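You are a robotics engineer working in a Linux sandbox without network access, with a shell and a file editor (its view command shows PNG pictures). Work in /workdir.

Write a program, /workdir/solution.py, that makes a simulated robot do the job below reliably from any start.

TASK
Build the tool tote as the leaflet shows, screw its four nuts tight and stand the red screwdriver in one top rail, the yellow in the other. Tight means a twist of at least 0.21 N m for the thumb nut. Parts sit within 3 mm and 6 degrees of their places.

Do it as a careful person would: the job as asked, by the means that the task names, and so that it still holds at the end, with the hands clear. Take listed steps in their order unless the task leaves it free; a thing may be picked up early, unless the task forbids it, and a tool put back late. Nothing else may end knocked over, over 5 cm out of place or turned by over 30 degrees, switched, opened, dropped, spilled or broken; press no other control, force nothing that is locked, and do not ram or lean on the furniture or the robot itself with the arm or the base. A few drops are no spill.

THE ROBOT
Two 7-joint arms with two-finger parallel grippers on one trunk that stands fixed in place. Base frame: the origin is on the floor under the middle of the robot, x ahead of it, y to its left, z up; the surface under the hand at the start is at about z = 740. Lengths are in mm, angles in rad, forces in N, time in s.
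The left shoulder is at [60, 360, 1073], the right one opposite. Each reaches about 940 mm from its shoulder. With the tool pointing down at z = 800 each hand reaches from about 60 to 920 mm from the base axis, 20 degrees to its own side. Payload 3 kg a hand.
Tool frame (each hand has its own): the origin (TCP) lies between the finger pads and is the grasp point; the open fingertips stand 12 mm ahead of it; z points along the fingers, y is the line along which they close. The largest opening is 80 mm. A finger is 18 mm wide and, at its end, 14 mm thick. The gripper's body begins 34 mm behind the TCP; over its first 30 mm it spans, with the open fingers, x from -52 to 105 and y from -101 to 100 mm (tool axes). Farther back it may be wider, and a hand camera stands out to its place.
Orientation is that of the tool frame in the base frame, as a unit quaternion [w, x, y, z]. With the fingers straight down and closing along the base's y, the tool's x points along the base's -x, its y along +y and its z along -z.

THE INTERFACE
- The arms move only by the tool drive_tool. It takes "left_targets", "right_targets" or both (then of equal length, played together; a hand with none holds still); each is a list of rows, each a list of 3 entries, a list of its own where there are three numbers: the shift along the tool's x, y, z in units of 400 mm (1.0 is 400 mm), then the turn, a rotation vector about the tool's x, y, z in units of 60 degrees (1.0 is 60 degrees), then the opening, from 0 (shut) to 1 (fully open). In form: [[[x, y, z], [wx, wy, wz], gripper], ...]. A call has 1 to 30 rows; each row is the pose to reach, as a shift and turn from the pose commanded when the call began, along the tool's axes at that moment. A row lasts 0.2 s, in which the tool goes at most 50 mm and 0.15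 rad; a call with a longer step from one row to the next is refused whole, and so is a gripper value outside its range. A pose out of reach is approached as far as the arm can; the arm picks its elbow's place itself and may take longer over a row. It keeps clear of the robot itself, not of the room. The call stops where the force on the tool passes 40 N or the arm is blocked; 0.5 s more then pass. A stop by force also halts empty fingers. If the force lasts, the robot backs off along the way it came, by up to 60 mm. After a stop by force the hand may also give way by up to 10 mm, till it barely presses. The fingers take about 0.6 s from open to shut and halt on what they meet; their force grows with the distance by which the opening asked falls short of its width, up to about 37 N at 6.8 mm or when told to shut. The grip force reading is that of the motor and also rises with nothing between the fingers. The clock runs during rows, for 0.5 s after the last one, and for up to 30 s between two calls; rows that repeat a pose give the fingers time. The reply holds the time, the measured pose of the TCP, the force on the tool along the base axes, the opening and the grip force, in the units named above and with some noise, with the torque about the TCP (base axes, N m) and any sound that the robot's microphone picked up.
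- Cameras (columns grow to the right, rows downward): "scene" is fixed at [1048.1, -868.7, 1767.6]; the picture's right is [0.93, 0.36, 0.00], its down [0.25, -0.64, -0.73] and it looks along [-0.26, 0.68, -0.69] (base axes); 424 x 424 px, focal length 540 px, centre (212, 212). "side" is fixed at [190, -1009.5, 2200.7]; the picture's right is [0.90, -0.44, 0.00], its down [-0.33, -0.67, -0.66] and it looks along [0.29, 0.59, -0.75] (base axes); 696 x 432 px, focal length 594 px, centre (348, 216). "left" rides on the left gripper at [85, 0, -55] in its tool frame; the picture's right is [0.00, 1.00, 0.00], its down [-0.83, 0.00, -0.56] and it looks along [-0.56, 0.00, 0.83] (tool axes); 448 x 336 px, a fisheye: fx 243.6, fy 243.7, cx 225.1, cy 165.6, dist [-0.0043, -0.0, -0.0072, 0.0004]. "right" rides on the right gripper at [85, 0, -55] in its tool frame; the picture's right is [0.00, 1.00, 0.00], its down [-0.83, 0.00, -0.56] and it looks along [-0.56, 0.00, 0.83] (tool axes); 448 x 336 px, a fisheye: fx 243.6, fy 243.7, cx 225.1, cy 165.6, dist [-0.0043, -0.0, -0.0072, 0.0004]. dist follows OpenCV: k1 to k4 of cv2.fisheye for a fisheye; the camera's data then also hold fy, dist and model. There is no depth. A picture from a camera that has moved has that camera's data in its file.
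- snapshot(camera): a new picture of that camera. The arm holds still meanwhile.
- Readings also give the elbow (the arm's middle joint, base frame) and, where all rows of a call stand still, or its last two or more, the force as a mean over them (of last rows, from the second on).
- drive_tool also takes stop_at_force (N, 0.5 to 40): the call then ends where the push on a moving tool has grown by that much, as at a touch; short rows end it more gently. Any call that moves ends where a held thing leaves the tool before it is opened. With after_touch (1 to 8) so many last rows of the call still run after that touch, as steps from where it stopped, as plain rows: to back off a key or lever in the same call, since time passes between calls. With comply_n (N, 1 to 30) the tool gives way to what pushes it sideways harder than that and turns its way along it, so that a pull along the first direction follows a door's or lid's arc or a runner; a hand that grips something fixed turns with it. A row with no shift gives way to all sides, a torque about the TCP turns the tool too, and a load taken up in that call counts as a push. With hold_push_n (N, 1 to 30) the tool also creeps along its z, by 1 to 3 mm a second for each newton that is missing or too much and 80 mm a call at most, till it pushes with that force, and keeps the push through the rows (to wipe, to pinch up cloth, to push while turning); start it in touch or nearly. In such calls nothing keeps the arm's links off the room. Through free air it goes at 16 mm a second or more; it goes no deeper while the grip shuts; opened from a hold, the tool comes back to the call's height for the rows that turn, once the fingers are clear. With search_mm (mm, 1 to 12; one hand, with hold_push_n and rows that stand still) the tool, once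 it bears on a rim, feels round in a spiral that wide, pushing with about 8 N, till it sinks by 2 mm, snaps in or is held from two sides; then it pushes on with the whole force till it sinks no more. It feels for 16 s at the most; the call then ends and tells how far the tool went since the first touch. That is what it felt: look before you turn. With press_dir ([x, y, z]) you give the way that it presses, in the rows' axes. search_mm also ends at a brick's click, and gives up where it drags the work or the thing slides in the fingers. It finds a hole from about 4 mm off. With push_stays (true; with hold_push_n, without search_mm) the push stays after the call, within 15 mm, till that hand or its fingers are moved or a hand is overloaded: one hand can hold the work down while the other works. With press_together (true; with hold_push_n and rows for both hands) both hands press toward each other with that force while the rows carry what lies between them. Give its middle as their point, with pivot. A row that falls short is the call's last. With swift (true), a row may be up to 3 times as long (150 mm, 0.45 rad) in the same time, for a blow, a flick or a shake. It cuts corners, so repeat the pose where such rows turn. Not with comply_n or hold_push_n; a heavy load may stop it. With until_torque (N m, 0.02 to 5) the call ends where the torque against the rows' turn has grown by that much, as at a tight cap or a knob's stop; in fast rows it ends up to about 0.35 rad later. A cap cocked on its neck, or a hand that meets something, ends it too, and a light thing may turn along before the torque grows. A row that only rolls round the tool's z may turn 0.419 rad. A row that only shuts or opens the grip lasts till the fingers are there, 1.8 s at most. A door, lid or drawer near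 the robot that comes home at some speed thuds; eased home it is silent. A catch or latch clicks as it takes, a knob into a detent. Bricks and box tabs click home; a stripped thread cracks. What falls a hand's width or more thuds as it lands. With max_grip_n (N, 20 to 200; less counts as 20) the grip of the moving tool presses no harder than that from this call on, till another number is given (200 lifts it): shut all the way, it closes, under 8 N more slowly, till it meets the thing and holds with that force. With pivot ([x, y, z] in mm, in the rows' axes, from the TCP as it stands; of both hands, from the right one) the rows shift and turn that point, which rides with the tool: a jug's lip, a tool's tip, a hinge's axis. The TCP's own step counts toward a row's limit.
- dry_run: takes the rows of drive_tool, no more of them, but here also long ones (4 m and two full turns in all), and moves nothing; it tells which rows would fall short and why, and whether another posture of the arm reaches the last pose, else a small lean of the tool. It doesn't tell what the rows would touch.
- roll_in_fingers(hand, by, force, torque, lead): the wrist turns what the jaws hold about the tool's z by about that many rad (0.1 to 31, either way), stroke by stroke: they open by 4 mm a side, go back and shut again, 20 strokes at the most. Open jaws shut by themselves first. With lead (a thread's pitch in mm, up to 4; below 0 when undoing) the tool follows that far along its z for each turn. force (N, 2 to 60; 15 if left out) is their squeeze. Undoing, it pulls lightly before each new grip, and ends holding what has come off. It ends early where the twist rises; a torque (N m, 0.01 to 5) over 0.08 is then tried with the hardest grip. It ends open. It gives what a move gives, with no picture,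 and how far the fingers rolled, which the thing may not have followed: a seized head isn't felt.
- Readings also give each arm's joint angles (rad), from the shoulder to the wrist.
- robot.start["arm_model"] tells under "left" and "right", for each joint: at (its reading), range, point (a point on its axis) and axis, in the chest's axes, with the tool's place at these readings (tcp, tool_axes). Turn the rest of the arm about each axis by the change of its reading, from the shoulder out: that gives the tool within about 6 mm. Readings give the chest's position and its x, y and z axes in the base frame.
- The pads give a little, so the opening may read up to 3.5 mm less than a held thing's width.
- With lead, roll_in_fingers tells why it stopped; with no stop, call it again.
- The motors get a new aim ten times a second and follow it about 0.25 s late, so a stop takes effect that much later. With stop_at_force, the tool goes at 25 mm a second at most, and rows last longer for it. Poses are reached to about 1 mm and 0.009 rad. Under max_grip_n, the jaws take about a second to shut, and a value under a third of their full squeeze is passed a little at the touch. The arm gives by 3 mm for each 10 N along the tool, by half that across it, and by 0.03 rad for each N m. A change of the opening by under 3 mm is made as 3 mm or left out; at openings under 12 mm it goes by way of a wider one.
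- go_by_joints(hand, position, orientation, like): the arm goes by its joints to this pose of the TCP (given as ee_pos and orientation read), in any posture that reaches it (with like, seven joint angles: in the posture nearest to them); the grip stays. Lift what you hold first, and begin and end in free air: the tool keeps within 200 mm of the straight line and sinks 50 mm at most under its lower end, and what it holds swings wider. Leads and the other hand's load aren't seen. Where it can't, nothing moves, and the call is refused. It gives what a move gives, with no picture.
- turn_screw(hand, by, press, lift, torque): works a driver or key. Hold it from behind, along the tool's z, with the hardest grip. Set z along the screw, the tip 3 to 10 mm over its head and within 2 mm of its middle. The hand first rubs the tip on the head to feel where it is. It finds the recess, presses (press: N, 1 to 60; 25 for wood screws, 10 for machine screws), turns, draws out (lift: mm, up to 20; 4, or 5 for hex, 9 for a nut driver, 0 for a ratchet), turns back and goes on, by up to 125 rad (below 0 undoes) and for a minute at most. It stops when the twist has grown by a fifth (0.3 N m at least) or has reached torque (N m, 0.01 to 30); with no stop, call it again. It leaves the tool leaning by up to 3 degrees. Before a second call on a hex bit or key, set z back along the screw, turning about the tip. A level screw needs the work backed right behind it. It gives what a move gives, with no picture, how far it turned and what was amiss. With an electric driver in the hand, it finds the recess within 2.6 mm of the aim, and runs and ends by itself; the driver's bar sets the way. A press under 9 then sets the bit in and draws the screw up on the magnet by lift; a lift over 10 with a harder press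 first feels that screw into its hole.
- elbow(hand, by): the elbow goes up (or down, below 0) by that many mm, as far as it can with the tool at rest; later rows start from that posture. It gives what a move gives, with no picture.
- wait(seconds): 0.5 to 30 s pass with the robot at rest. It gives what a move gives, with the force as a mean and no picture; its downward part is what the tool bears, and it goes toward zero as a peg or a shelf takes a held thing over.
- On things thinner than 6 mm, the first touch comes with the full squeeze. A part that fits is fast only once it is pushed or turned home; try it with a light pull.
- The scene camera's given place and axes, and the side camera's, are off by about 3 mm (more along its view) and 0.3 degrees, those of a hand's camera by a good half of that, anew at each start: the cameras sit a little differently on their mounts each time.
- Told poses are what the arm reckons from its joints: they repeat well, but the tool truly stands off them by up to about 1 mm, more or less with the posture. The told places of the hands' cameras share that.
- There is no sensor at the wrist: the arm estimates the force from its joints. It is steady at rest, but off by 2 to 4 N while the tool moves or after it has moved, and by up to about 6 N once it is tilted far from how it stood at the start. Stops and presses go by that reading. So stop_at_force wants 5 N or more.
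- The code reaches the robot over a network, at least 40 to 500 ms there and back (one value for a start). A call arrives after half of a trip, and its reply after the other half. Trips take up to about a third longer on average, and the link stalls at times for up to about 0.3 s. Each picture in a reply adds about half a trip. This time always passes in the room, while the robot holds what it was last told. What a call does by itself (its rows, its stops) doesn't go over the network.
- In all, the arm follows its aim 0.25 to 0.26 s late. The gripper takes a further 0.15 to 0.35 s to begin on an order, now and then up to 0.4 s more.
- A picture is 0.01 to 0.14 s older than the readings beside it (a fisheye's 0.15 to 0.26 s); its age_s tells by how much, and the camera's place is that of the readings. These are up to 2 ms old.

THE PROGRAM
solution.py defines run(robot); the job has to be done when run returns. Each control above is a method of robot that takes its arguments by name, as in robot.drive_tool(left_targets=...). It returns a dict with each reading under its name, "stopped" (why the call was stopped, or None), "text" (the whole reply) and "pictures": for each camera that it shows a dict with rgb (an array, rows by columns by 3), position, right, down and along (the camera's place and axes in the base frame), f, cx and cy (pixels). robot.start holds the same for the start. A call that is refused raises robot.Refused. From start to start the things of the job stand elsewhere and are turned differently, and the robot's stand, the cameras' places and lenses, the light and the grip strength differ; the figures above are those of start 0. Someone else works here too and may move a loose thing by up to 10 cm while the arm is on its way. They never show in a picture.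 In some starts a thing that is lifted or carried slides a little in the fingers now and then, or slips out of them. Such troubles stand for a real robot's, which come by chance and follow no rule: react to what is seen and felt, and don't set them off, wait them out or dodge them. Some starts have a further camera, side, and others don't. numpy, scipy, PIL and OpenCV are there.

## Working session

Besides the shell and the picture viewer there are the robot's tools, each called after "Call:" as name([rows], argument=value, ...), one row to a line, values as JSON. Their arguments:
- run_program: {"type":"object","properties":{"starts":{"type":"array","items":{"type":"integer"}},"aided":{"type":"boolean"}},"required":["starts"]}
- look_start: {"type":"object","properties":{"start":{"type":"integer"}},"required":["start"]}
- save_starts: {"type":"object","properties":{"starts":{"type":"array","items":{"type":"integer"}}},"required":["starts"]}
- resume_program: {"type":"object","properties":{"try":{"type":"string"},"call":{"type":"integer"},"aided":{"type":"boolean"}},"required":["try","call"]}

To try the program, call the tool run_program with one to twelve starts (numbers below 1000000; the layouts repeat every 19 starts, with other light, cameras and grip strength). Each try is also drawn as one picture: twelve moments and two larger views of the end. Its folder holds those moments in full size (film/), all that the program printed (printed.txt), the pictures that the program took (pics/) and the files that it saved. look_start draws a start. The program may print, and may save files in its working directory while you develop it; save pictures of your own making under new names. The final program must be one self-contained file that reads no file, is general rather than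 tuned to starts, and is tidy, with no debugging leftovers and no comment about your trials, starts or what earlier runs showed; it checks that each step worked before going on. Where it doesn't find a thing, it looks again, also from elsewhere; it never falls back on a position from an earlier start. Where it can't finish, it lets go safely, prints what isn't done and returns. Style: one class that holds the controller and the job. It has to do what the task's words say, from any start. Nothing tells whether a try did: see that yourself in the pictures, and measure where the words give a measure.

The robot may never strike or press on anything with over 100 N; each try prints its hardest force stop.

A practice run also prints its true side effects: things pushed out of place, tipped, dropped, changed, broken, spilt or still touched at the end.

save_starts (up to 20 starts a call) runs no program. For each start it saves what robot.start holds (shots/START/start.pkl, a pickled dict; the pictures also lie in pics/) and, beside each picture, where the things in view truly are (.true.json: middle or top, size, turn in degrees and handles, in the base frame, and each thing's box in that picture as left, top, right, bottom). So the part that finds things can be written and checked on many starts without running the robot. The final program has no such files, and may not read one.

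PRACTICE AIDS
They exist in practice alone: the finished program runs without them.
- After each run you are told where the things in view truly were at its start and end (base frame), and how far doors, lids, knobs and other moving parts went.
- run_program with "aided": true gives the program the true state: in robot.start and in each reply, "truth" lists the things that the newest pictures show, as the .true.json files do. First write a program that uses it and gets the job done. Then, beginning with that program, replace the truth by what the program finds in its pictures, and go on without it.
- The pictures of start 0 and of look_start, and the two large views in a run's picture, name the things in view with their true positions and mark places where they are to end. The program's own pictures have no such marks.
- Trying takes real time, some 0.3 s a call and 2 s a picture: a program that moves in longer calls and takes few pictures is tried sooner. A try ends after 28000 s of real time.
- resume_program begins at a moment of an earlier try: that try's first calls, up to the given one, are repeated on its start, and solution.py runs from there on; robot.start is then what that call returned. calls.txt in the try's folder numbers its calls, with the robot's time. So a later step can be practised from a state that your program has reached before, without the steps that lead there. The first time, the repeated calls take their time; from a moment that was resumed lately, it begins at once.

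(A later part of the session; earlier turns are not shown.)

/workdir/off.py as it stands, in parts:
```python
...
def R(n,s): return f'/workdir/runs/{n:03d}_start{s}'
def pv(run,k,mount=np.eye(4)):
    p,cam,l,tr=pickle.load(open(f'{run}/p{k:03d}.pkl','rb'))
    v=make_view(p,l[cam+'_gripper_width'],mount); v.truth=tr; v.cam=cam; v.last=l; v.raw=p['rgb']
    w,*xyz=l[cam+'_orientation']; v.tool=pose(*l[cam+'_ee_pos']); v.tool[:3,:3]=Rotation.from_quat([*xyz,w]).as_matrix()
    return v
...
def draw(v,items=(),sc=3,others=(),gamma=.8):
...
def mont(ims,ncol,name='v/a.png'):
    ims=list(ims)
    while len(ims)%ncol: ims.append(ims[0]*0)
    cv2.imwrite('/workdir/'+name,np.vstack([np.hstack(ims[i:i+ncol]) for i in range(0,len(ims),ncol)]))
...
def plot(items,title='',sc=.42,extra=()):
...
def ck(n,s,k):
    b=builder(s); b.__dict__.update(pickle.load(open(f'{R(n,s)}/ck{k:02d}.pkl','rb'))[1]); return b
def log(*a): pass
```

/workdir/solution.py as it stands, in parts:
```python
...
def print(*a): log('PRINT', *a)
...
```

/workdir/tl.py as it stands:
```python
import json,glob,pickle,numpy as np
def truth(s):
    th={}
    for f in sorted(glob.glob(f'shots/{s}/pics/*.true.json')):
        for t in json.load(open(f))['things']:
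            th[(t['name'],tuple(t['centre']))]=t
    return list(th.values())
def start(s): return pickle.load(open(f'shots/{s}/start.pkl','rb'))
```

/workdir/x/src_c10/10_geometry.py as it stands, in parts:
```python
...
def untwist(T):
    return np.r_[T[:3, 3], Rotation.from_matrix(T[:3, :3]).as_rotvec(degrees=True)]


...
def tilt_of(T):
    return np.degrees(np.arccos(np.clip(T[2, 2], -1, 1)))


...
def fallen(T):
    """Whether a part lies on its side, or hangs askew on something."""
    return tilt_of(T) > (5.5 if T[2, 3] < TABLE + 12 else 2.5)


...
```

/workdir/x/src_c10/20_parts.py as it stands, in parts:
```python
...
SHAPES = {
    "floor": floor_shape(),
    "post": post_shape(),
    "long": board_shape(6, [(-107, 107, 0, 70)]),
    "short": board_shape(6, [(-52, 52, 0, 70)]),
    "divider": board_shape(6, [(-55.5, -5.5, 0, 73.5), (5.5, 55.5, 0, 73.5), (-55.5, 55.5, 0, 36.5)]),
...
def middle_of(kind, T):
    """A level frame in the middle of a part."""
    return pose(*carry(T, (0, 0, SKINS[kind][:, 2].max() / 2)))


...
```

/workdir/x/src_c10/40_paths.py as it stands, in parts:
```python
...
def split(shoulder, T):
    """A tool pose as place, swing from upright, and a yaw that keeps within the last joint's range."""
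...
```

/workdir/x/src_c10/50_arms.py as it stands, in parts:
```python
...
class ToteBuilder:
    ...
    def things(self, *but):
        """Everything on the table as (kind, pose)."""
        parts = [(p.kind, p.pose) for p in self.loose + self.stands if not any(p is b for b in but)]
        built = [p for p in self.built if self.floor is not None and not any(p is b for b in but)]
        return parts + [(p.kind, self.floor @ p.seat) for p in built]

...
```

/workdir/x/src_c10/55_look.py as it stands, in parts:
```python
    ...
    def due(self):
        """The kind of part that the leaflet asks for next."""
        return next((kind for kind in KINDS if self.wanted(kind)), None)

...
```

```bash
cd /workdir; cat tr.sh; ./tr.sh 24 | cut -c1-170
```

```text
#!/bin/bash
# tr.sh RUN : troubles per start
for d in $(printf 'runs/%03d_start*' $1); do echo "## ${d#*start} $(grep -E '^PRINT (Not|The)' $d/log.txt | cut -c7-60)"; awk '/^== ck/{ck=$2" "$5" b"$7} /^  #[0-9]+ t=/{n=$1; last=$0} /^(TROUBLE|CRASH)/{sub(/TROUBLE /,""); sub(/build>/,""); sub(/step>/,""); s=$0; if (s==p) printf "+"; else printf "%s  %s %s %s", (p?"\n":""), ck, n, s; p=s} END{if(p) print ""}' $d/log.txt | cut -c1-170; done
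## 77 The run ends at None
  ck2 t=181.1 b2 #109 a corner post was dropped at row 7 of 15 _put_in>bring_over>travel>_drop_drive
  ck18 t=713.6 b6 #385 a long board was dropped at row 1 of 20 _put_in>bring_over>travel>_drop_drive
  ck23 t=943.0 b9 #619 a divider does not go into its place _put_in
  ck26 t=1166.5 b11 #702 a top rail was dropped at row 2 of 15 _put_in>bring_over>travel>_drop_drive
  ck31 t=1520.0 b15 #890 a thumb nut was dropped at row 5 of 21 _set_nut>bring_over>travel>_drop_drive
## 78 The run ends at None
  ck12 t=624.3 b8 #323 a divider was dropped at row 1 of 17 _put_in>bring_over>travel>_drop_drive
  ck18 t=1117.6 b13 #617 a thumb nut was dropped at row 5 of 15 _set_nut>bring_over>travel>_drop_drive
  ck25 t=1588.7 b17 #837 a red screwdriver was dropped at row 2 of 16 _put_in>bring_over>travel>_drop_drive
## 80 The run ends at None
  ck2 t=176.7 b2 #109 a top rail was dropped at row 1 of 32 _bring_floor>clear_way>put_aside>set_down>travel>_drop_drive
  ck3 t=248.0 b2 #148 a top rail is not where it was _bring_floor>clear_way>put_aside>pick>take_hold>come_to>sight
  ck19 t=852.8 b11 #519 a top rail was dropped at row 7 of 13 _put_in>bring_over>travel>_drop_drive
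  ck25 t=1246.7 b15 #740 a thumb nut was dropped at row 15 of 28 _set_nut>bring_over>travel>_drop_drive
  ck30 t=1432.8 b17 #851 a red screwdriver was dropped at row 1 of 16 _put_in>bring_over>travel>_drop_drive
  ck32 t=1538.6 b18 #926 a yellow screwdriver was dropped at row 6 of 21 _put_in>bring_over>travel>_drop_drive
  ck33 t=1648.4 b18 #966 a yellow screwdriver can't be brought to its place _step
  ck33 t=1648.4 b18 #966 GIVING UP yellow
## 81 The run ends at None
  ck2 t=198.8 b2 #110 a thumb nut was dropped at row 1 of 11 _bring_floor>clear_way>put_aside>set_down>travel>_drop_drive
  ck3 t=319.8 b2 #155 a thumb nut is not where it was _bring_floor>clear_way>put_aside>pick>take_hold>come_to>sight
  ck23 t=1277.2 b14 #658 a thumb nut was dropped at row 13 of 22 _set_nut>bring_over>travel>_drop_drive
  ck28 t=1509.6 b16 #778 a thumb nut is not where it was _put_aside>pick>take_hold>come_to>sight
  ck29 t=1579.4 b16 #828 a thumb nut was dropped at row 1 of 13 _put_aside>set_down>travel>_drop_drive
  ck34 t=1844.0 b17 #943 a red screwdriver was dropped at row 6 of 16 _put_in>bring_over>travel>_drop_drive
  ck35 t=1962.7 b17 #992 a red screwdriver that had fallen was drawn into the open _<genexpr>>rescue>slide
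## 84 The run ends at None
  ck2 t=185.2 b2 #105 a corner post was dropped at row 9 of 28 _put_in>bring_over>travel>_drop_drive
  ck4 t=305.2 b3 #174 a thumb nut was dropped at row 2 of 11 _bring_floor>clear_way>put_aside>set_down>travel>_drop_drive
  ck16 t=786.5 b9 #458 a divider slipped out of the fingers _put_in>bring_over>travel>_drop_drive>drive>check_grips
  ck17 t=900.8 b9 #498 a divider can't be brought to its place _step
  ck17 t=900.8 b9 #498 GIVING UP divider
  ck19 t=1011.4 b11 #579 a top rail was dropped at row 1 of 13 _put_in>bring_over>travel>_drop_drive
  ck21 t=1140.8 b12 #652 the fingers met something on the way to a top rail _put_in>bring_over>pick>take_hold
  ck23 t=1262.5 b13 #723 a thumb nut was dropped at row 10 of 17 _set_nut>bring_over>travel>_drop_drive
  ck24 t=1354.4 b13 #825 a thumb nut does not go down its rod _set_nut>_tighten>tighten>sight_nut
  ck26 t=1596.5 b14 #893 a thumb nut was dropped at row 5 of 21 _set_nut>bring_over>travel>_drop_drive
## 87 The run ends at None
  ck11 t=492.5 b7 #288 a long board was dropped at row 12 of 21 _put_in>bring_over>travel>_drop_drive
  ck19 t=881.9 b12 #521 the fingers did not close on a top rail _put_in>bring_over>pick>take_hold
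  ck22 t=1027.7 b13 #605 a thumb nut was dropped at row 15 of 17 _set_nut>bring_over>travel>_drop_drive
  ck23 t=1106.1 b14 #661 a thumb nut does not go down its rod _come_to_nut>_tighten>tighten>sight_nut+
  ck28 t=1479.8 b16 #845 a thumb nut was dropped at row 8 of 9 _put_aside>set_down>travel>_drop_drive
  ck30 t=1606.6 b17 #919 a red screwdriver was dropped at row 5 of 16 _put_in>bring_over>travel>_drop_drive
  ck34 t=1782.8 b18 #1010 a yellow screwdriver was dropped at row 16 of 21 _put_in>bring_over>travel>_drop_drive
  ck34 t=1782.8 b18 #1113 not all parts can be found _take_stock>survey
  ck34 t=1782.8 b18 #1113 GIVING UP yellow
## 90 The run ends at None
  ck1 t=154.3 b1 #87 a corner post was dropped at row 10 of 17 _put_in>bring_over>travel>_drop_drive
  ck6 t=391.1 b2 #196 a corner post slipped out of the fingers _put_in>bring_over>travel>_drop_drive>drive>check_grips
  ck32 t=1591.5 b15 #802 a thumb nut was dropped at row 17 of 25 _set_nut>bring_over>travel>_drop_drive
  ck36 t=1821.2 b16 #909 a thumb nut was dropped at row 8 of 29 _set_nut>bring_over>travel>_drop_drive
  ck37 t=1926.6 b16 #948 a thumb nut can't be brought to its place _step
  ck37 t=1926.6 b16 #948 GIVING UP nut
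## 91 The run ends at None
  ck4 t=238.4 b3 #141 a corner post was dropped at row 6 of 18 _put_in>bring_over>travel>_drop_drive
  ck18 t=846.1 b13 #520 a thumb nut was dropped at row 2 of 16 _set_nut>bring_over>travel>_drop_drive
  ck22 t=1156.7 b16 #685 a thumb nut was dropped at row 6 of 26 _set_nut>bring_over>travel>_drop_drive
  ck23 t=1243.5 b16 #731 a thumb nut is not where it was _set_nut>bring_over>pick>take_hold>come_to>sight
## 93 The run ends at short
  ck0 t=95.6 b0 #70 a corner post was dropped at row 14 of 16 _put_in>bring_over>travel>_drop_drive
  ck4 t=287.8 b2 #173 the tote is not where it was _bring_floor>drag_floor>look_at_tote>tote_in
  ck6 t=419.2 b3 #236 a top rail is not where it was _bring_floor>clear_way>put_aside>pick>take_hold>come_to>sight
  ck9 t=559.5 b4 #375 a short board does not go into its place _put_in
  ck10 t=663.4 b4 #397 a short board was dropped at row 12 of 29 _go_on_with>put_in>bring_over>travel>_drop_drive
  ck11 t=763.3 b4 #517 a short board does not go into its place _put_in
  ck12 t=878.7 b4 #604 a short board does not go into its place _go_on_with>put_in
  ck12 t=878.7 b4 #604 GIVING UP short
## 94 The run ends at None
  ck2 t=208.1 b2 #114 a top rail was dropped at row 9 of 12 _bring_floor>clear_way>put_aside>set_down>travel>_drop_drive
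  ck22 t=1129.6 b14 #604 a thumb nut was dropped at row 12 of 15 _set_nut>bring_over>travel>_drop_drive
  ck30 t=1442.0 b18 #775 a yellow screwdriver was dropped at row 7 of 16 _put_in>bring_over>travel>_drop_drive
  ck30 t=1442.0 b18 #877 not all parts can be found _take_stock>survey
  ck30 t=1442.0 b18 #877 GIVING UP yellow
```

```bash
cd /workdir && cat lg.sh bt.sh; grep -nE "^(seated|find|TROUBLE|== ck|tote again|close)" runs/024_start93/log.txt | head -42 | cut -c1-150
```

```text
#!/bin/bash
# lg.sh RUN START FROM_PATTERN [NLINES] : compact log
f=$(printf 'runs/%03d_start%d/log.txt' $1 $2)
grep -A${4:-40} -m1 -- "$3" $f | sed -e 's/  #/#/' -e 's/ drive / /' -e 's/stopped in row \([0-9]*\) (\w* hand): the force on the tool changed by as much.*/STOP r\1/' -e 's/ T=\[[^]]*\]//' -e 's/, /,/g' | cut -c1-${5:-170}
#!/bin/bash
# bt.sh RUN START PATTERN N [K]: N lines before the K-th trouble that matches
f=$(printf 'runs/%03d_start%d/log.txt' $1 $2)
n=$(grep -n "^TROUBLE.*$3" $f | sed -n "${5:-1}p" | cut -d: -f1)
sed -n "$((n-$4-1)),$((n-2))p" $f | sed -e 's/  #/#/' -e 's/ drive / /' -e 's/stopped in row \([0-9]*\) (\w* hand): the force on the tool changed by as much.*/STOP r\1/' -e 's/ T=\[[^]]*\]//' -e 's/, /,/g' -e 's/  */ /g' | cut -c1-150
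35:find floor [0.36]
64:find handle [0.54, 0.14, 0.17, 0.15, 0.11, 0.12, 0.17, 0.21, 0.14, 0.14, 0.15]
66:seated post [ 2.08 -0.33  0.61  1.89  0.69  0.22] 0.28
67:seated post [-0.21  0.27 -2.03  0.06  0.49  1.12] 0.24
68:seated post [ 1.59  0.9  -0.14 -2.7   1.03  1.7 ] 0.21
69:seated post [ 1.91 -0.75  4.48  1.27  0.53 -0.26] 0.28
77:find post [0.34, 0.32, 0.27, 0.19]
78:find rail [0.96, 0.74]
79:find nut [0.98, 1.0, 0.82, 0.91]
80:find red [0.13]
81:find yellow [0.11]
82:== ck0 call 58 t=95.6 built 0 cpu 26
97:TROUBLE a corner post was dropped at row 14 of 16 _build>step>put_in>bring_over>travel>_drop_drive
133:tote again [0.12 0.76 0.   0.   0.   0.  ] 0.75
134:find handle [0.59, 0.18, 0.13, 0.14, 0.12, 0.16, 0.15, 0.13, 0.13, 0.15]
136:seated post [ 2.1  -0.42 -0.12  2.12  0.68 -0.53] 0.27
137:seated post [-0.55  0.11 -3.21 -0.02  0.31 -0.2 ] 0.24
138:seated post [-1.28  0.43  2.68 -2.04 -1.99  2.94] 0.18
139:seated post [ 0.2   0.8   2.05  0.25 -0.08 -6.82] 0.69
147:find post [0.34, 0.26, 0.18]
148:find rail [0.91, 0.72]
149:find nut [0.96, 0.83, 0.96, 0.9]
150:find red [0.13]
151:find yellow [0.11]
152:== ck1 call 105 t=187.4 built 1 cpu 42
187:seated post [ 1.81  0.51 -2.02  0.32 -0.05  0.2 ] 0.82
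188:== ck2 call 128 t=238.1 built 2 cpu 43
208:== ck3 call 143 t=263.1 built 2 cpu 44
229:== ck4 call 159 t=287.8 built 2 cpu 47
249:TROUBLE the tote is not where it was _build>step>bring_floor>drag_floor>look_at_tote>tote_in
285:tote again [ 3.86  2.85  0.    0.    0.   -1.64] 0.26
286:find floor [0.58, 0.11, 0.11]
287:find handle [0.56, 0.12, 0.17, 0.13, 0.12, 0.12, 0.16, 0.12, 0.22, 0.12]
289:seated post [-1.53  1.25  2.97 -1.45 -1.47  0.85] 0.21
290:seated post [-1.91 -2.13 -5.96  1.3  -2.29 -1.86] 0.26
298:find post [0.35, 0.16]
299:find rail [0.93, 0.86]
300:find nut [0.92, 0.94, 0.93, 0.86]
301:find red [0.12]
302:find yellow [0.1]
303:== ck5 call 209 t=366.5 built 2 cpu 68
336:seated post [ 0.66 -0.13  0.35 -0.03 -0.07  0.08] 0.88
```

```bash
cd /workdir && python - <<'EOF'
from off import *
ims=[]
for s,k in ((84,17),(90,37)):
    b=ck(24,s,k); print(s,[(p.kind,untwist(p.pose).round(),middle_of(p.kind,p.pose)[:3,3].round(),round(tilt_of(p.pose))) for p in b.loose if fallen(p.pose) or p.kind==b.due()]); ims.append(plot(b.things(),str(s),sc=.7))
mont(ims,1)
EOF
grep -nE "^(seated|find|TROUBLE|== ck|tote again|close|again|board)" runs/024_start84/log.txt | sed -n '/ck16/,/ck18/p' | cut -c1-250;  grep -nE "^(seated|find|TROUBLE|== ck|tote again|close|again|board)" runs/024_start90/log.txt | sed -n '/ck36/,/ck38/p' | cut -c1-250
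```

```text
84 [('divider', array([634., 349., 749.,  47.,  59.,  89.]), array([667., 356., 763.]), 66)]
90 [('nut', array([ 640., -149.,  838.,   -1.,    3.,  -76.]), array([ 640., -150.,  846.]), 3)]
683:== ck16 call 448 t=786.5 built 9 cpu 76
698:TROUBLE a divider slipped out of the fingers _build>step>put_in>bring_over>travel>_drop_drive>drive>check_grips
735:tote again [ 0.28  0.08  0.   -0.    0.   -0.03] 0.78
736:find handle [0.58, 0.17, 0.13, 0.13, 0.1, 0.11, 0.13]
738:seated divider [-0.24  0.44  1.84  1.07 -0.07  0.06] 0.36
739:board divider 0.11
740:board divider 0.21
741:board handle 0.72
742:find rail [0.95, 0.85]
743:find nut [0.92, 0.9, 0.96, 0.88]
744:find red [0.14, 0.06]
745:find yellow [0.11, 0.06]
751:close divider [(array([667., 356., 763.]), 66, 0.73), (array([667., 356., 763.]), 66, 0.73), (array([667., 356., 763.]), 113, 0.64), (array([667., 356., 763.]), 113, 0.65)]
752:== ck17 call 499 t=900.8 built 9 cpu 121
753:TROUBLE a divider can't be brought to its place _build>step
754:TROUBLE GIVING UP divider
793:tote again [ 0.05 -0.12  0.   -0.    0.    0.  ] 0.75
794:find handle [0.53, 0.16, 0.14, 0.13, 0.11, 0.12]
796:seated handle [-0.65 -1.15  3.49  1.6   3.31  0.81] 0.25
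797:board handle 0.67
798:find rail [0.95, 0.82]
799:find nut [0.91, 0.85, 0.93, 0.86]
800:find red [0.14]
801:find yellow [0.11]
802:== ck18 call 536 t=955.4 built 10 cpu 134
1346:== ck36 call 899 t=1821.2 built 16 cpu 218
1360:TROUBLE a thumb nut was dropped at row 8 of 29 _build>step>set_nut>bring_over>travel>_drop_drive
1397:tote again [ 0.07 -1.57  0.   -0.    0.   -0.05] 0.58
1398:seated nut [-2.53  0.93  3.4  -0.7  -0.8   0.  ] 0.29
1399:find nut []
1400:find red [0.07, 0.09, 0.06]
1401:find yellow [0.15]
1406:close nut [(array([ 640., -149.,  846.]), 2, 0.79), (array([ 640., -150.,  846.]), 3, 0.79), (array([ 640., -150.,  850.]), 176, 0.5), (array([ 640., -150.,  850.]), 170, 0.51)]
1407:== ck37 call 949 t=1926.6 built 16 cpu 241
1408:TROUBLE a thumb nut can't be brought to its place _build>step
1409:TROUBLE GIVING UP nut
1445:tote again [ 0.15  0.25  0.   -0.   -0.    0.06] 0.56
1446:seated red [-0.78  1.71  8.45 -4.18 -0.9  -0.  ] 0.23
1447:find red [0.08, 0.09, 0.06]
1448:find yellow [0.14]
1449:== ck38 call 984 t=2011.6 built 17 cpu 481
```

```bash
cd /workdir && python - <<'EOF'
from off import *
import re
def closepics(s,pat):
    L=open(R(24,s)+'/log.txt').read().split('\n'); i=[k for k,l in enumerate(L) if l.startswith(pat)][-1]
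    return [int(re.match(r'  #\d+ pic (\d+)',l).group(1)) for l in L[i-6:i] if ' pic ' in l]
ims=[]
for s,k,pat in ((84,17,'close divider'),(90,37,'close nut')):
    b=ck(24,s,k)
    for p in closepics(s,pat):
        v=pv(R(24,s),p); v=pv(R(24,s),p,b.mount[v.cam]); ims.append(draw(v,[(SHAPES[q.kind],q.pose) for q in b.loose if fallen(q.pose)],1.6))
mont(ims,2)
EOF
```

```text
(no output)
```

View /workdir/v/a.png

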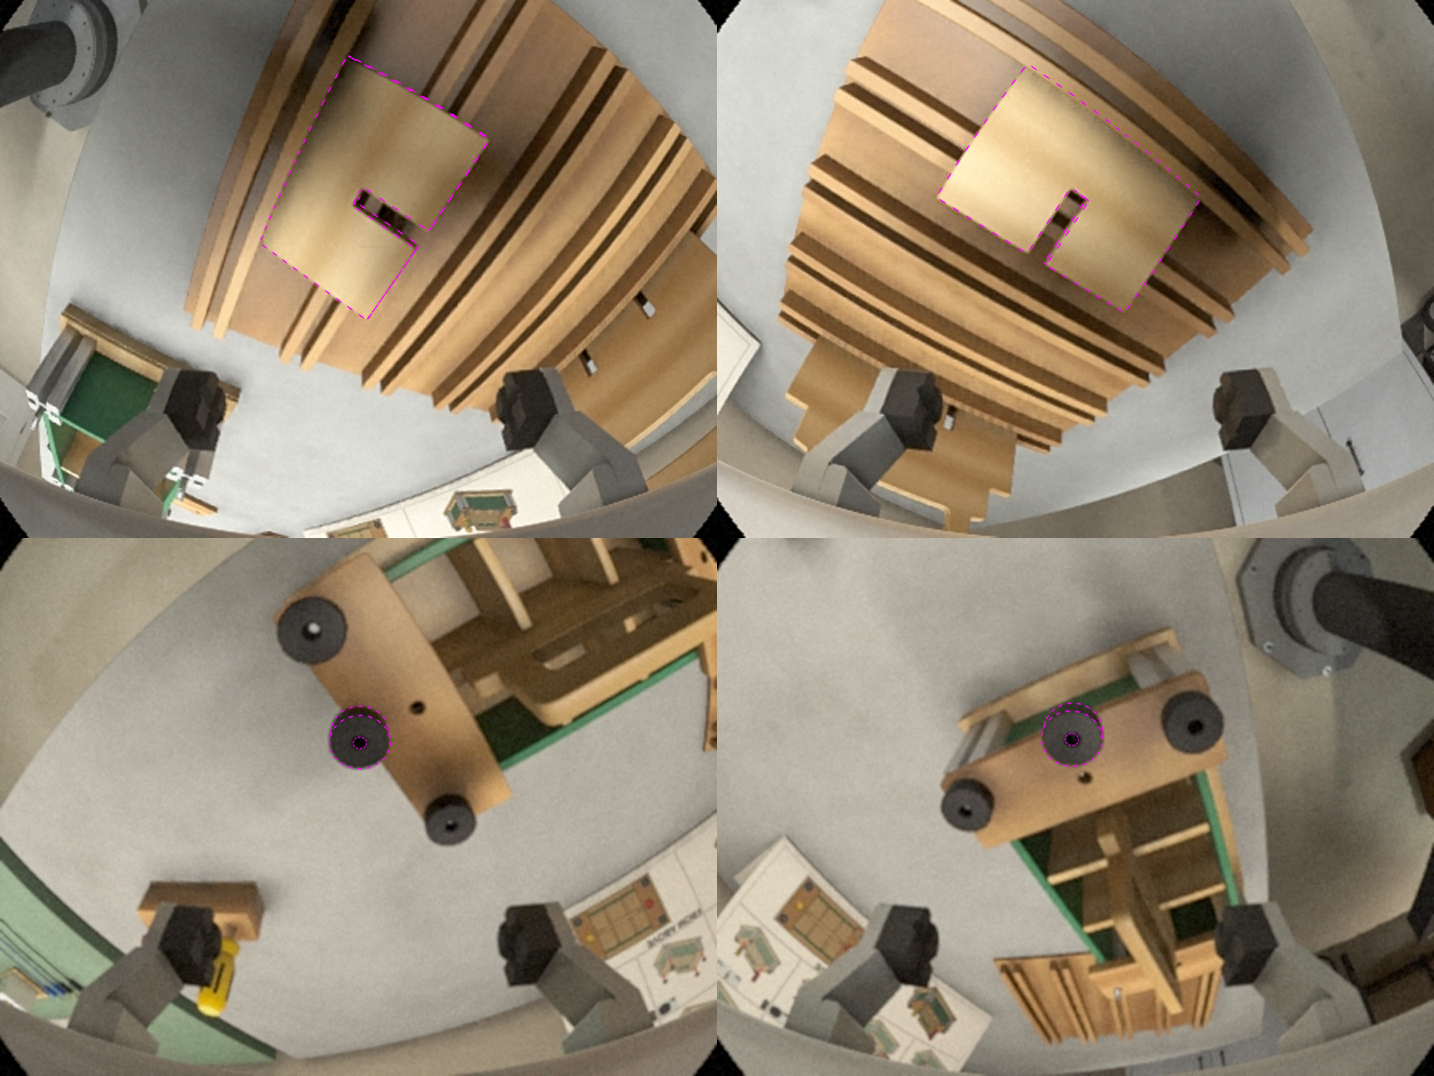

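```bash
cd /workdir && echo 77; grep -E "^(height|miss|held|TROUBLE|== ck)" runs/024_start77/log.txt | sed -n '/ck23/,/ck25/p' | cut -c1-110 | awk '!/^held/ || (++n%4==1)' | head -50; echo 84; ./bt.sh 24 84 "met something" 9; echo 87; ./bt.sh 24 87 "did not close" 9
```

```text
77
== ck23 call 516 t=943.0 built 9 cpu 134
held divider 0 [ 0.79 -0.02 -0.87 -0.2  -0.06 -0.25] 0.79 [0.13 0.08 0.12 0.14 0.12 0.18]
miss 1.37 24.5
miss 0.61 -0.1
height0 divider 4.8
height divider 0 4.8
miss 3.64 3.3
held divider 0 [-1.51  0.03  0.24  0.01  1.01  0.16] 0.66 [0.28 0.12 0.19 0.39 0.4  0.2 ]
miss 0.3 -0.8
height0 divider 5.9
height divider 1 6.0
miss 1.51 -1.9
miss 1.49 -0.5
height0 divider 5.9
height divider 2 5.9
miss 2.27 -0.3
held divider 0 [-0.82  0.    0.5  -0.    0.51 -0.04] 0.65 [0.32 0.12 0.21 0.39 0.39 0.21]
miss 0.68 -0.9
height0 divider 5.9
height divider 3 5.8
miss 0.91 -1.2
height0 divider 4.9
height divider 4 4.9
miss 1.66 -0.2
miss 0.16 -0.3
height0 divider 5.5
height divider 5 5.5
held divider 0 [-0.6  -0.01  0.37  0.01 -0.11  0.03] 0.64 [0.34 0.11 0.21 0.39 0.38 0.21]
miss 1.55 -0.7
miss 0.91 0.0
height0 divider 5.2
height divider 6 5.1
held divider 12 [ 1.08 -0.03 -1.42 -0.07  0.63  0.23] 0.45 [0.32 0.11 0.2  0.31 0.21 0.2 ]
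miss 0.84 -0.5
height0 divider 5.3
height divider 7 5.3
TROUBLE a divider does not go into its place _build>step>put_in
== ck24 call 640 t=1091.8 built 9 cpu 141
held divider 0 [ 0.71 -0.14  3.77  0.09 -2.33 -0.34] 0.77 [0.15 0.08 0.14 0.14 0.2  0.19]
miss 4.56 22.6
miss 0.77 -0.5
height divider 0 0.6
== ck25 call 661 t=1122.8 built 10 cpu 142
84
tote right [-0.16 0.25 -0.07 0.05 -0.01 -0.01] 0.71 [0.07 0.1 0.08 0.05 0.04 0.03]
#646 t=1149.7 r [20] p=[792.8,-261.8,935.3] F=[-0.9,1.1,0.8] w=74.0 g=0.0 
#647 t=1153.0 r [13] p=[853.2,-452.4,865.4] F=[0.4,0.4,1.1] w=74.0 g=0.0 
#648 pic 216 right
sight rail [-0.04 -0.5 -0.08 -0. 0.03 0.05] 0.93 [0.18 0.09 0.23 0.1 0.09 0.11]
#649 t=1154.9 r [5] p=[859.1,-451.1,800.3] F=[-1.2,1.2,0.9] w=74.0 g=0.1 
#650 pic 217 right
sight rail [ 0.04 -0.1 -0.03 -0. -0.01 -0.16] 0.89 [0.2 0.07 0.17 0.1 0.08 0.08]
#651 t=1156.2 r [1] p=[860.3,-451.1,783.7] F=[0.1,1.0,1.1] w=74.0 g=0.0 
87
#514 t=895.1 r [20] p=[712.8,-152.4,934.4] F=[-0.7,0.8,-1.3] w=74.0 g=0.0 
#515 t=898.0 r [11] p=[755.7,-240.8,865.4] F=[-0.5,-0.3,-0.6] w=74.0 g=0.0 
#516 pic 155 right
sight rail [ 0.29 -0.13 -0.21 0. 0.01 -0.16] 0.83 [0.17 0.09 0.23 0.1 0.09 0.11]
#517 t=899.9 r [5] p=[755.9,-241.1,800.1] F=[0.5,-0.2,0.7] w=74.0 g=0.0 
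#518 pic 156 right
sight rail [ 0.35 0.13 -0.05 0. -0.02 -0.01] 0.88 [0.16 0.07 0.16 0.1 0.08 0.08]
#519 t=901.0 r [1] p=[754.8,-241.3,783.9] F=[-0.2,0.0,0.2] w=74.0 g=0.0 
#520 t=904.0 r [12,np.int64(8)] p=[755.2,-241.1,755.4] F=[0.8,0.6,-0.6] w=74.0 g=0.1 
```

```bash
cd /workdir && for s in 84 87; do echo $s; grep -E "^(height|nut |seated nut|close nut|TROUBLE|== ck|stroke)" runs/024_start$s/log.txt | sed -n '/ck22/,/ck27/p' | grep -vE "^stroke ([1-57-9]|1[013-7]) " | cut -c1-110 | head -48; done
```

```text
84
== ck22 call 688 t=1210.8 built 12 cpu 152
height0 rail 10.3
height rail 0 9.8
== ck23 call 713 t=1262.5 built 13 cpu 153
TROUBLE a thumb nut was dropped at row 10 of 17 _build>step>set_nut>bring_over>travel>_drop_drive
seated nut [ 0.11  1.85  6.44 -0.82  0.46  0.  ] 0.22
seated nut [ 0.49 -1.39 -8.35  0.66  0.64  0.  ] 0.26
seated nut [ -0.09  -0.9  -11.75   0.59  -0.62   0.  ] 0.23
seated nut [-1.54 -0.71 -6.81  0.58 -1.12  0.  ] 0.31
close nut [(array([ 677., -171.,  748.]), 0, 0.82), (array([ 677., -171.,  748.]), 0, 0.82), (array([ 677., -1
== ck24 call 764 t=1354.4 built 13 cpu 165
height nut 5.5
nut 5.66 4.76 0.75
stroke 0 1915 0
nut 3.61 2.28 0.39
stroke 6 1176 0
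nut 1.56 0.16 0.51
stroke 12 438 0
nut 0.0 -0.41 0.34
TROUBLE a thumb nut does not go down its rod _build>step>set_nut>_tighten>tighten>sight_nut
seated nut [ 0.04 -0.6  -0.48 -0.58  2.29 -0.  ] 0.85
seated nut [ -1.78   0.36 -12.88   0.24  -1.38  -0.  ] 0.39
seated nut [ 0.76 -1.37 -6.09  0.69  0.51  0.  ] 0.28
seated nut [  1.23  -1.15 -13.61   0.77   1.35  -0.  ] 0.3
== ck25 call 864 t=1559.5 built 14 cpu 177
nut 0.0 -0.02 0.69
stroke 0 -11 1
nut 0.0 0.04 0.7
== ck26 call 882 t=1596.5 built 14 cpu 178
TROUBLE a thumb nut was dropped at row 5 of 21 _build>step>set_nut>bring_over>travel>_drop_drive
seated nut [ -1.4    0.44 -14.11   0.16  -1.3    0.  ] 0.36
seated nut [ 0.43 -1.15 -9.47  0.74  0.28  0.  ] 0.29
seated nut [  0.88  -1.06 -13.46   0.66   1.27   0.  ] 0.27
close nut [(array([ 626., -218.,  748.]), 0, 0.61), (array([ 626., -218.,  748.]), 0, 0.61), (array([ 627., -2
== ck27 call 933 t=1687.2 built 14 cpu 186
87
== ck22 call 594 t=1027.7 built 13 cpu 111
TROUBLE a thumb nut was dropped at row 15 of 17 _build>step>set_nut>bring_over>travel>_drop_drive
seated nut [ 0.49 -0.46  5.48 -0.61  1.04  0.  ] 0.8
seated nut [ 0.63  1.75  1.11 -1.24  0.82 -0.  ] 0.25
seated nut [ 0.96 -1.11 -4.95  0.56  0.49  0.  ] 0.21
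seated nut [  0.76  -0.2  -12.05   0.12   0.77  -0.  ] 0.28
== ck23 call 642 t=1106.1 built 14 cpu 120
nut 5.48 5.86 0.75
stroke 0 1849 0
nut 3.42 2.79 0.32
TROUBLE a thumb nut does not go down its rod _build>step>come_to_nut>_tighten>tighten>sight_nut
seated nut [ 0.92 -0.28  2.94 -0.57  0.03  0.  ] 0.89
seated nut [ 0.55  1.43  1.39 -1.63  1.13  0.  ] 0.28
seated nut [ -0.75  -1.12 -11.92   0.75  -0.93  -0.  ] 0.2
seated nut [ 0.54 -0.16 -1.15 -0.19  0.45  0.  ] 0.2
== ck24 call 699 t=1211.9 built 14 cpu 125
nut 2.94 3.81 0.71
stroke 0 936 0
nut 0.89 0.83 0.31
TROUBLE a thumb nut does not go down its rod _build>step>come_to_nut>_tighten>tighten>sight_nut
seated nut [ 0.84 -0.61  0.9  -1.18  0.76  0.  ] 0.87
seated nut [ 0.44  1.47  2.25 -1.24  1.28  0.  ] 0.29
seated nut [ 0.61 -0.82 -7.25  0.57  0.03  0.  ] 0.22
seated nut [ 0.4  -0.22 -7.23  0.24  0.31 -0.  ] 0.22
== ck25 call 755 t=1315.7 built 14 cpu 131
nut 0.9 1.73 0.65
stroke 0 200 0
nut 0.0 0.27 0.56
stroke 6 -148 0
nut 0.0 -0.29 0.52
stroke 12 -405 2
nut 0.0 -0.67 0.7
== ck26 call 792 t=1408.8 built 14 cpu 133
height nut 5.4
nut 5.66 5.09 0.42
== ck27 call 812 t=1444.7 built 15 cpu 136
```

```bash
cd /workdir && grep -B3 "TROUBLE the fingers met" runs/024_start84/log.txt | cut -c1-330;  grep -B2 "TROUBLE the fingers did not" runs/024_start87/log.txt | cut -c1-250; grep -A14 "== ck22" runs/024_start84/log.txt | cut -c1-150 | grep -v pic; grep -A14 "== ck20" runs/024_start87/log.txt | cut -c1-150| grep -v pic;  for s in 43 54; do grep -E "^(stroke|nut )" runs/022_start$s/log.txt | head -40 | tail -17 | tr '\n' ';'; echo; done
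```

```text
sight rail [ 0.04 -0.1  -0.03 -0.   -0.01 -0.16] 0.89 [0.2  0.07 0.17 0.1  0.08 0.08]
  #651 t=1156.2 drive r [1] p=[860.3, -451.1, 783.7] F=[0.1, 1.0, 1.1] T=[-0.08, 0.13, 0.18] w=74.0 g=0.0 
  #652 t=1159.0 drive r [12, np.int64(8)] p=[862.6, -450.4, 762.6] F=[-0.2, 0.1, 1.8] T=[0.05, -0.04, -0.05] w=74.0 g=0.0 stopped in row 11 (right hand): the force on the tool changed by as much as was asked; the commanded pose now lies on the row's line, as far along as the tool got stopped in row 11 (right hand): the force on 
TROUBLE the fingers met something on the way to a top rail _build>step>put_in>bring_over>pick>take_hold
  #520 t=904.0 drive r [12, np.int64(8)] p=[755.2, -241.1, 755.4] F=[0.8, 0.6, -0.6] T=[-0.16, 0.15, 0.1] w=74.0 g=0.1 
  #521 t=906.0 drive r [2] p=[755.2, -241.1, 755.4] F=[0.9, 0.5, -0.4] T=[-0.14, 0.16, 0.1] w=0.0 g=18.6 
TROUBLE the fingers did not close on a top rail _build>step>put_in>bring_over>pick>take_hold
== ck22 call 688 t=1210.8 built 12 cpu 152
  #689 t=1221.9 drive r [20] p=[717.9, -65.4, 934.8] F=[0.3, 0.0, 1.0] T=[0.11, 0.02, 0.04] w=79.9 g=0.0 
  #690 t=1225.0 drive r [12] p=[673.4, 117.4, 872.6] F=[0.2, 0.2, 0.3] T=[-0.04, -0.04, 0.05] w=79.9 g=0.0 
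  #691 t=1226.1 elbow r [300] p=[673.2, 117.4, 872.6] F=[0.3, 0.1, -0.3] T=[0.1, -0.02, 0.03] w=79.9 g=0.0  right hand out of reach, approached as far
elbow 50.787544054799724 36.67505233836473
tote right [ 0.62 -1.5  -0.06 -0.01  0.02  0.05] 0.7 [0.07 0.1  0.09 0.05 0.05 0.03]
  #693 t=1231.6 drive r [20] p=[740.6, -281.9, 934.8] F=[-0.6, 1.3, 0.7] T=[-0.01, 0.02, -0.11] w=74.0 g=0.1 
  #694 t=1234.5 drive r [11] p=[766.4, -438.3, 865.4] F=[-0.2, 1.2, 1.9] T=[-0.06, 0.04, 0.06] w=74.0 g=0.0 
sight rail [-0.38 -0.34 -0.07  0.    0.02  0.02] 0.92 [0.17 0.09 0.23 0.1  0.09 0.11]
  #696 t=1236.4 drive r [5] p=[766.5, -436.8, 799.6] F=[-1.0, 0.4, 1.6] T=[0.02, -0.17, 0.18] w=74.0 g=0.1 
sight rail [-0.32 -0.18 -0.09 -0.01 -0.   -0.07] 0.84 [0.2  0.07 0.17 0.1  0.08 0.08]
  #698 t=1237.5 drive r [1] p=[767.4, -437.0, 783.1] F=[-0.9, 1.5, 1.9] T=[-0.13, -0.03, 0.22] w=74.0 g=0.1 
== ck20 call 558 t=961.5 built 12 cpu 108
  #559 t=974.2 drive r [20] p=[649.3, -255.2, 872.8] F=[1.0, -0.9, -0.4] T=[0.04, 0.0, 0.09] w=0.0 g=15.8 
sight rail [ 0.34 -0.51 -0.15  0.02 -0.01  0.05] 0.94 [0.11 0.11 0.22 0.1  0.1  0.09]
  #561 t=976.1 drive r [5] p=[649.1, -255.0, 806.9] F=[1.2, 0.0, -0.4] T=[-0.2, -0.07, -0.04] w=0.0 g=16.8 
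sight rail [-0.05 -0.22  0.13  0.02 -0.03 -0.01] 0.89 [0.09 0.1  0.14 0.09 0.09 0.09]
  #563 t=977.5 drive r [2] p=[648.8, -255.2, 768.3] F=[-1.0, 0.1, 0.4] T=[-0.07, -0.31, -0.13] w=0.0 g=16.4 
  #564 t=979.2 drive r [6, 5] p=[649.8, -255.3, 762.0] F=[-0.1, 0.6, 0.1] T=[-0.23, -0.1, 0.01] w=0.0 g=16.7 stopped in row 5 (right hand): the force 
  #565 t=982.1 drive r [11, 8, [1.2246467991473532e-16, -0.0, 1.0]] p=[649.5, -278.7, 762.3] F=[-1.2, 2.5, 9.2] T=[-0.13, -0.2, -0.04] w=0.0 g=16.9 
  #566 t=983.1 drive r [2] p=[649.2, -280.2, 767.3] F=[-0.4, -0.1, -0.6] T=[-0.01, 0.03, 0.09] w=0.0 g=16.4 
  #567 t=984.5 drive r [4] p=[649.1, -280.7, 828.0] F=[0.2, -0.1, -0.1] T=[0.2, -0.02, -0.02] w=0.0 g=15.9 
sight rail [ -2.77  -3.85  -0.25  -0.02   0.01 -13.36] 0.94 [0.09 0.11 0.16 0.1  0.09 0.09]
== ck21 call 568 t=984.5 built 12 cpu 110
nut 1.55 0.23 0.55;stroke 12 434 0;stroke 13 310 0;stroke 14 187 0;stroke 15 64 0;stroke 16 14 0;stroke 17 -36 1;nut 0.0 -0.53 0.35;nut 0.0 -0.01 0.65;stroke 0 -27 1;stroke 1 -28 2;stroke 2 -30 3;stroke 3 -32 4;nut 0.0 0.08 0.63;nut 5.82 5.29 0.74;nut 5.66 4.95 0.68;nut 5.76 5.07 0.75;
stroke 9 806 0;stroke 10 682 0;stroke 11 559 0;nut 1.55 0.06 0.67;stroke 12 436 0;stroke 13 313 0;stroke 14 190 0;stroke 15 67 0;stroke 16 17 0;stroke 17 -33 0;nut 0.0 -0.29 0.39;stroke 18 -64 1;stroke 19 -98 2;nut 0.0 -0.13 0.74;nut 5.78 5.52 0.76;nut 5.67 5.21 0.74;nut 5.79 5.86 0.76;
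```

```bash
cd /workdir && grep -E "^TROUBLE.*slipped" runs/0{20,21,22,23,24}_start*/log.txt | sed -e 's/runs\///' -e 's/\/log.txt:TROUBLE a//' -e 's/slipped out of the fingers//' -e 's/_\?build>step>//' -e 's/>drive>check_grips//' -e 's/>_drop_drive//' | cut -c1-120
```

```text
020_start39 corner post  put_in>bring_over>travel>drive>check_grip
020_start41 top rail  bring_floor>clear_way>put_aside>set_down>travel>drive>check_grip
020_start48 corner post  put_in>bring_over>travel>drive>check_grip
020_start48 top rail  bring_floor>clear_way>put_aside>pick>move>drive>check_grip
020_start54 corner post  put_in>bring_over>travel>drive>check_grip
021_start45 thumb nut  set_nut>bring_over>travel>drive>check_grip
021_start45 thumb nut  set_nut>bring_over>travel>drive>check_grip
021_start47 long board  put_in>bring_over>travel>drive>check_grip
021_start52 long board  put_in>bring_over>travel>drive>check_grip
021_start54 corner post  put_in>bring_over>travel>drive>check_grip
022_start39 corner post  put_in>bring_over>travel>drive>check_grip
022_start47 corner post  put_in>bring_over>pick>move>drive>check_grip
022_start47 thumb nut  put_aside>set_down>travel>drive>check_grip
022_start58 thumb nut  bring_floor>clear_way>put_aside>set_down>travel>drive>check_grip
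022_start58 handle board  put_in>bring_over>travel>drive>check_grip
022_start60 corner post  bring_floor>clear_way>put_aside>set_down>travel>drive>check_grip
022_start60 corner post  put_in>bring_over>travel>drive>check_grip
023_start16 corner post  put_in>bring_over>travel
023_start6 divider  put_in>bring_over>travel
024_start84 divider  put_in>bring_over>travel
024_start90 corner post  put_in>bring_over>travel
```

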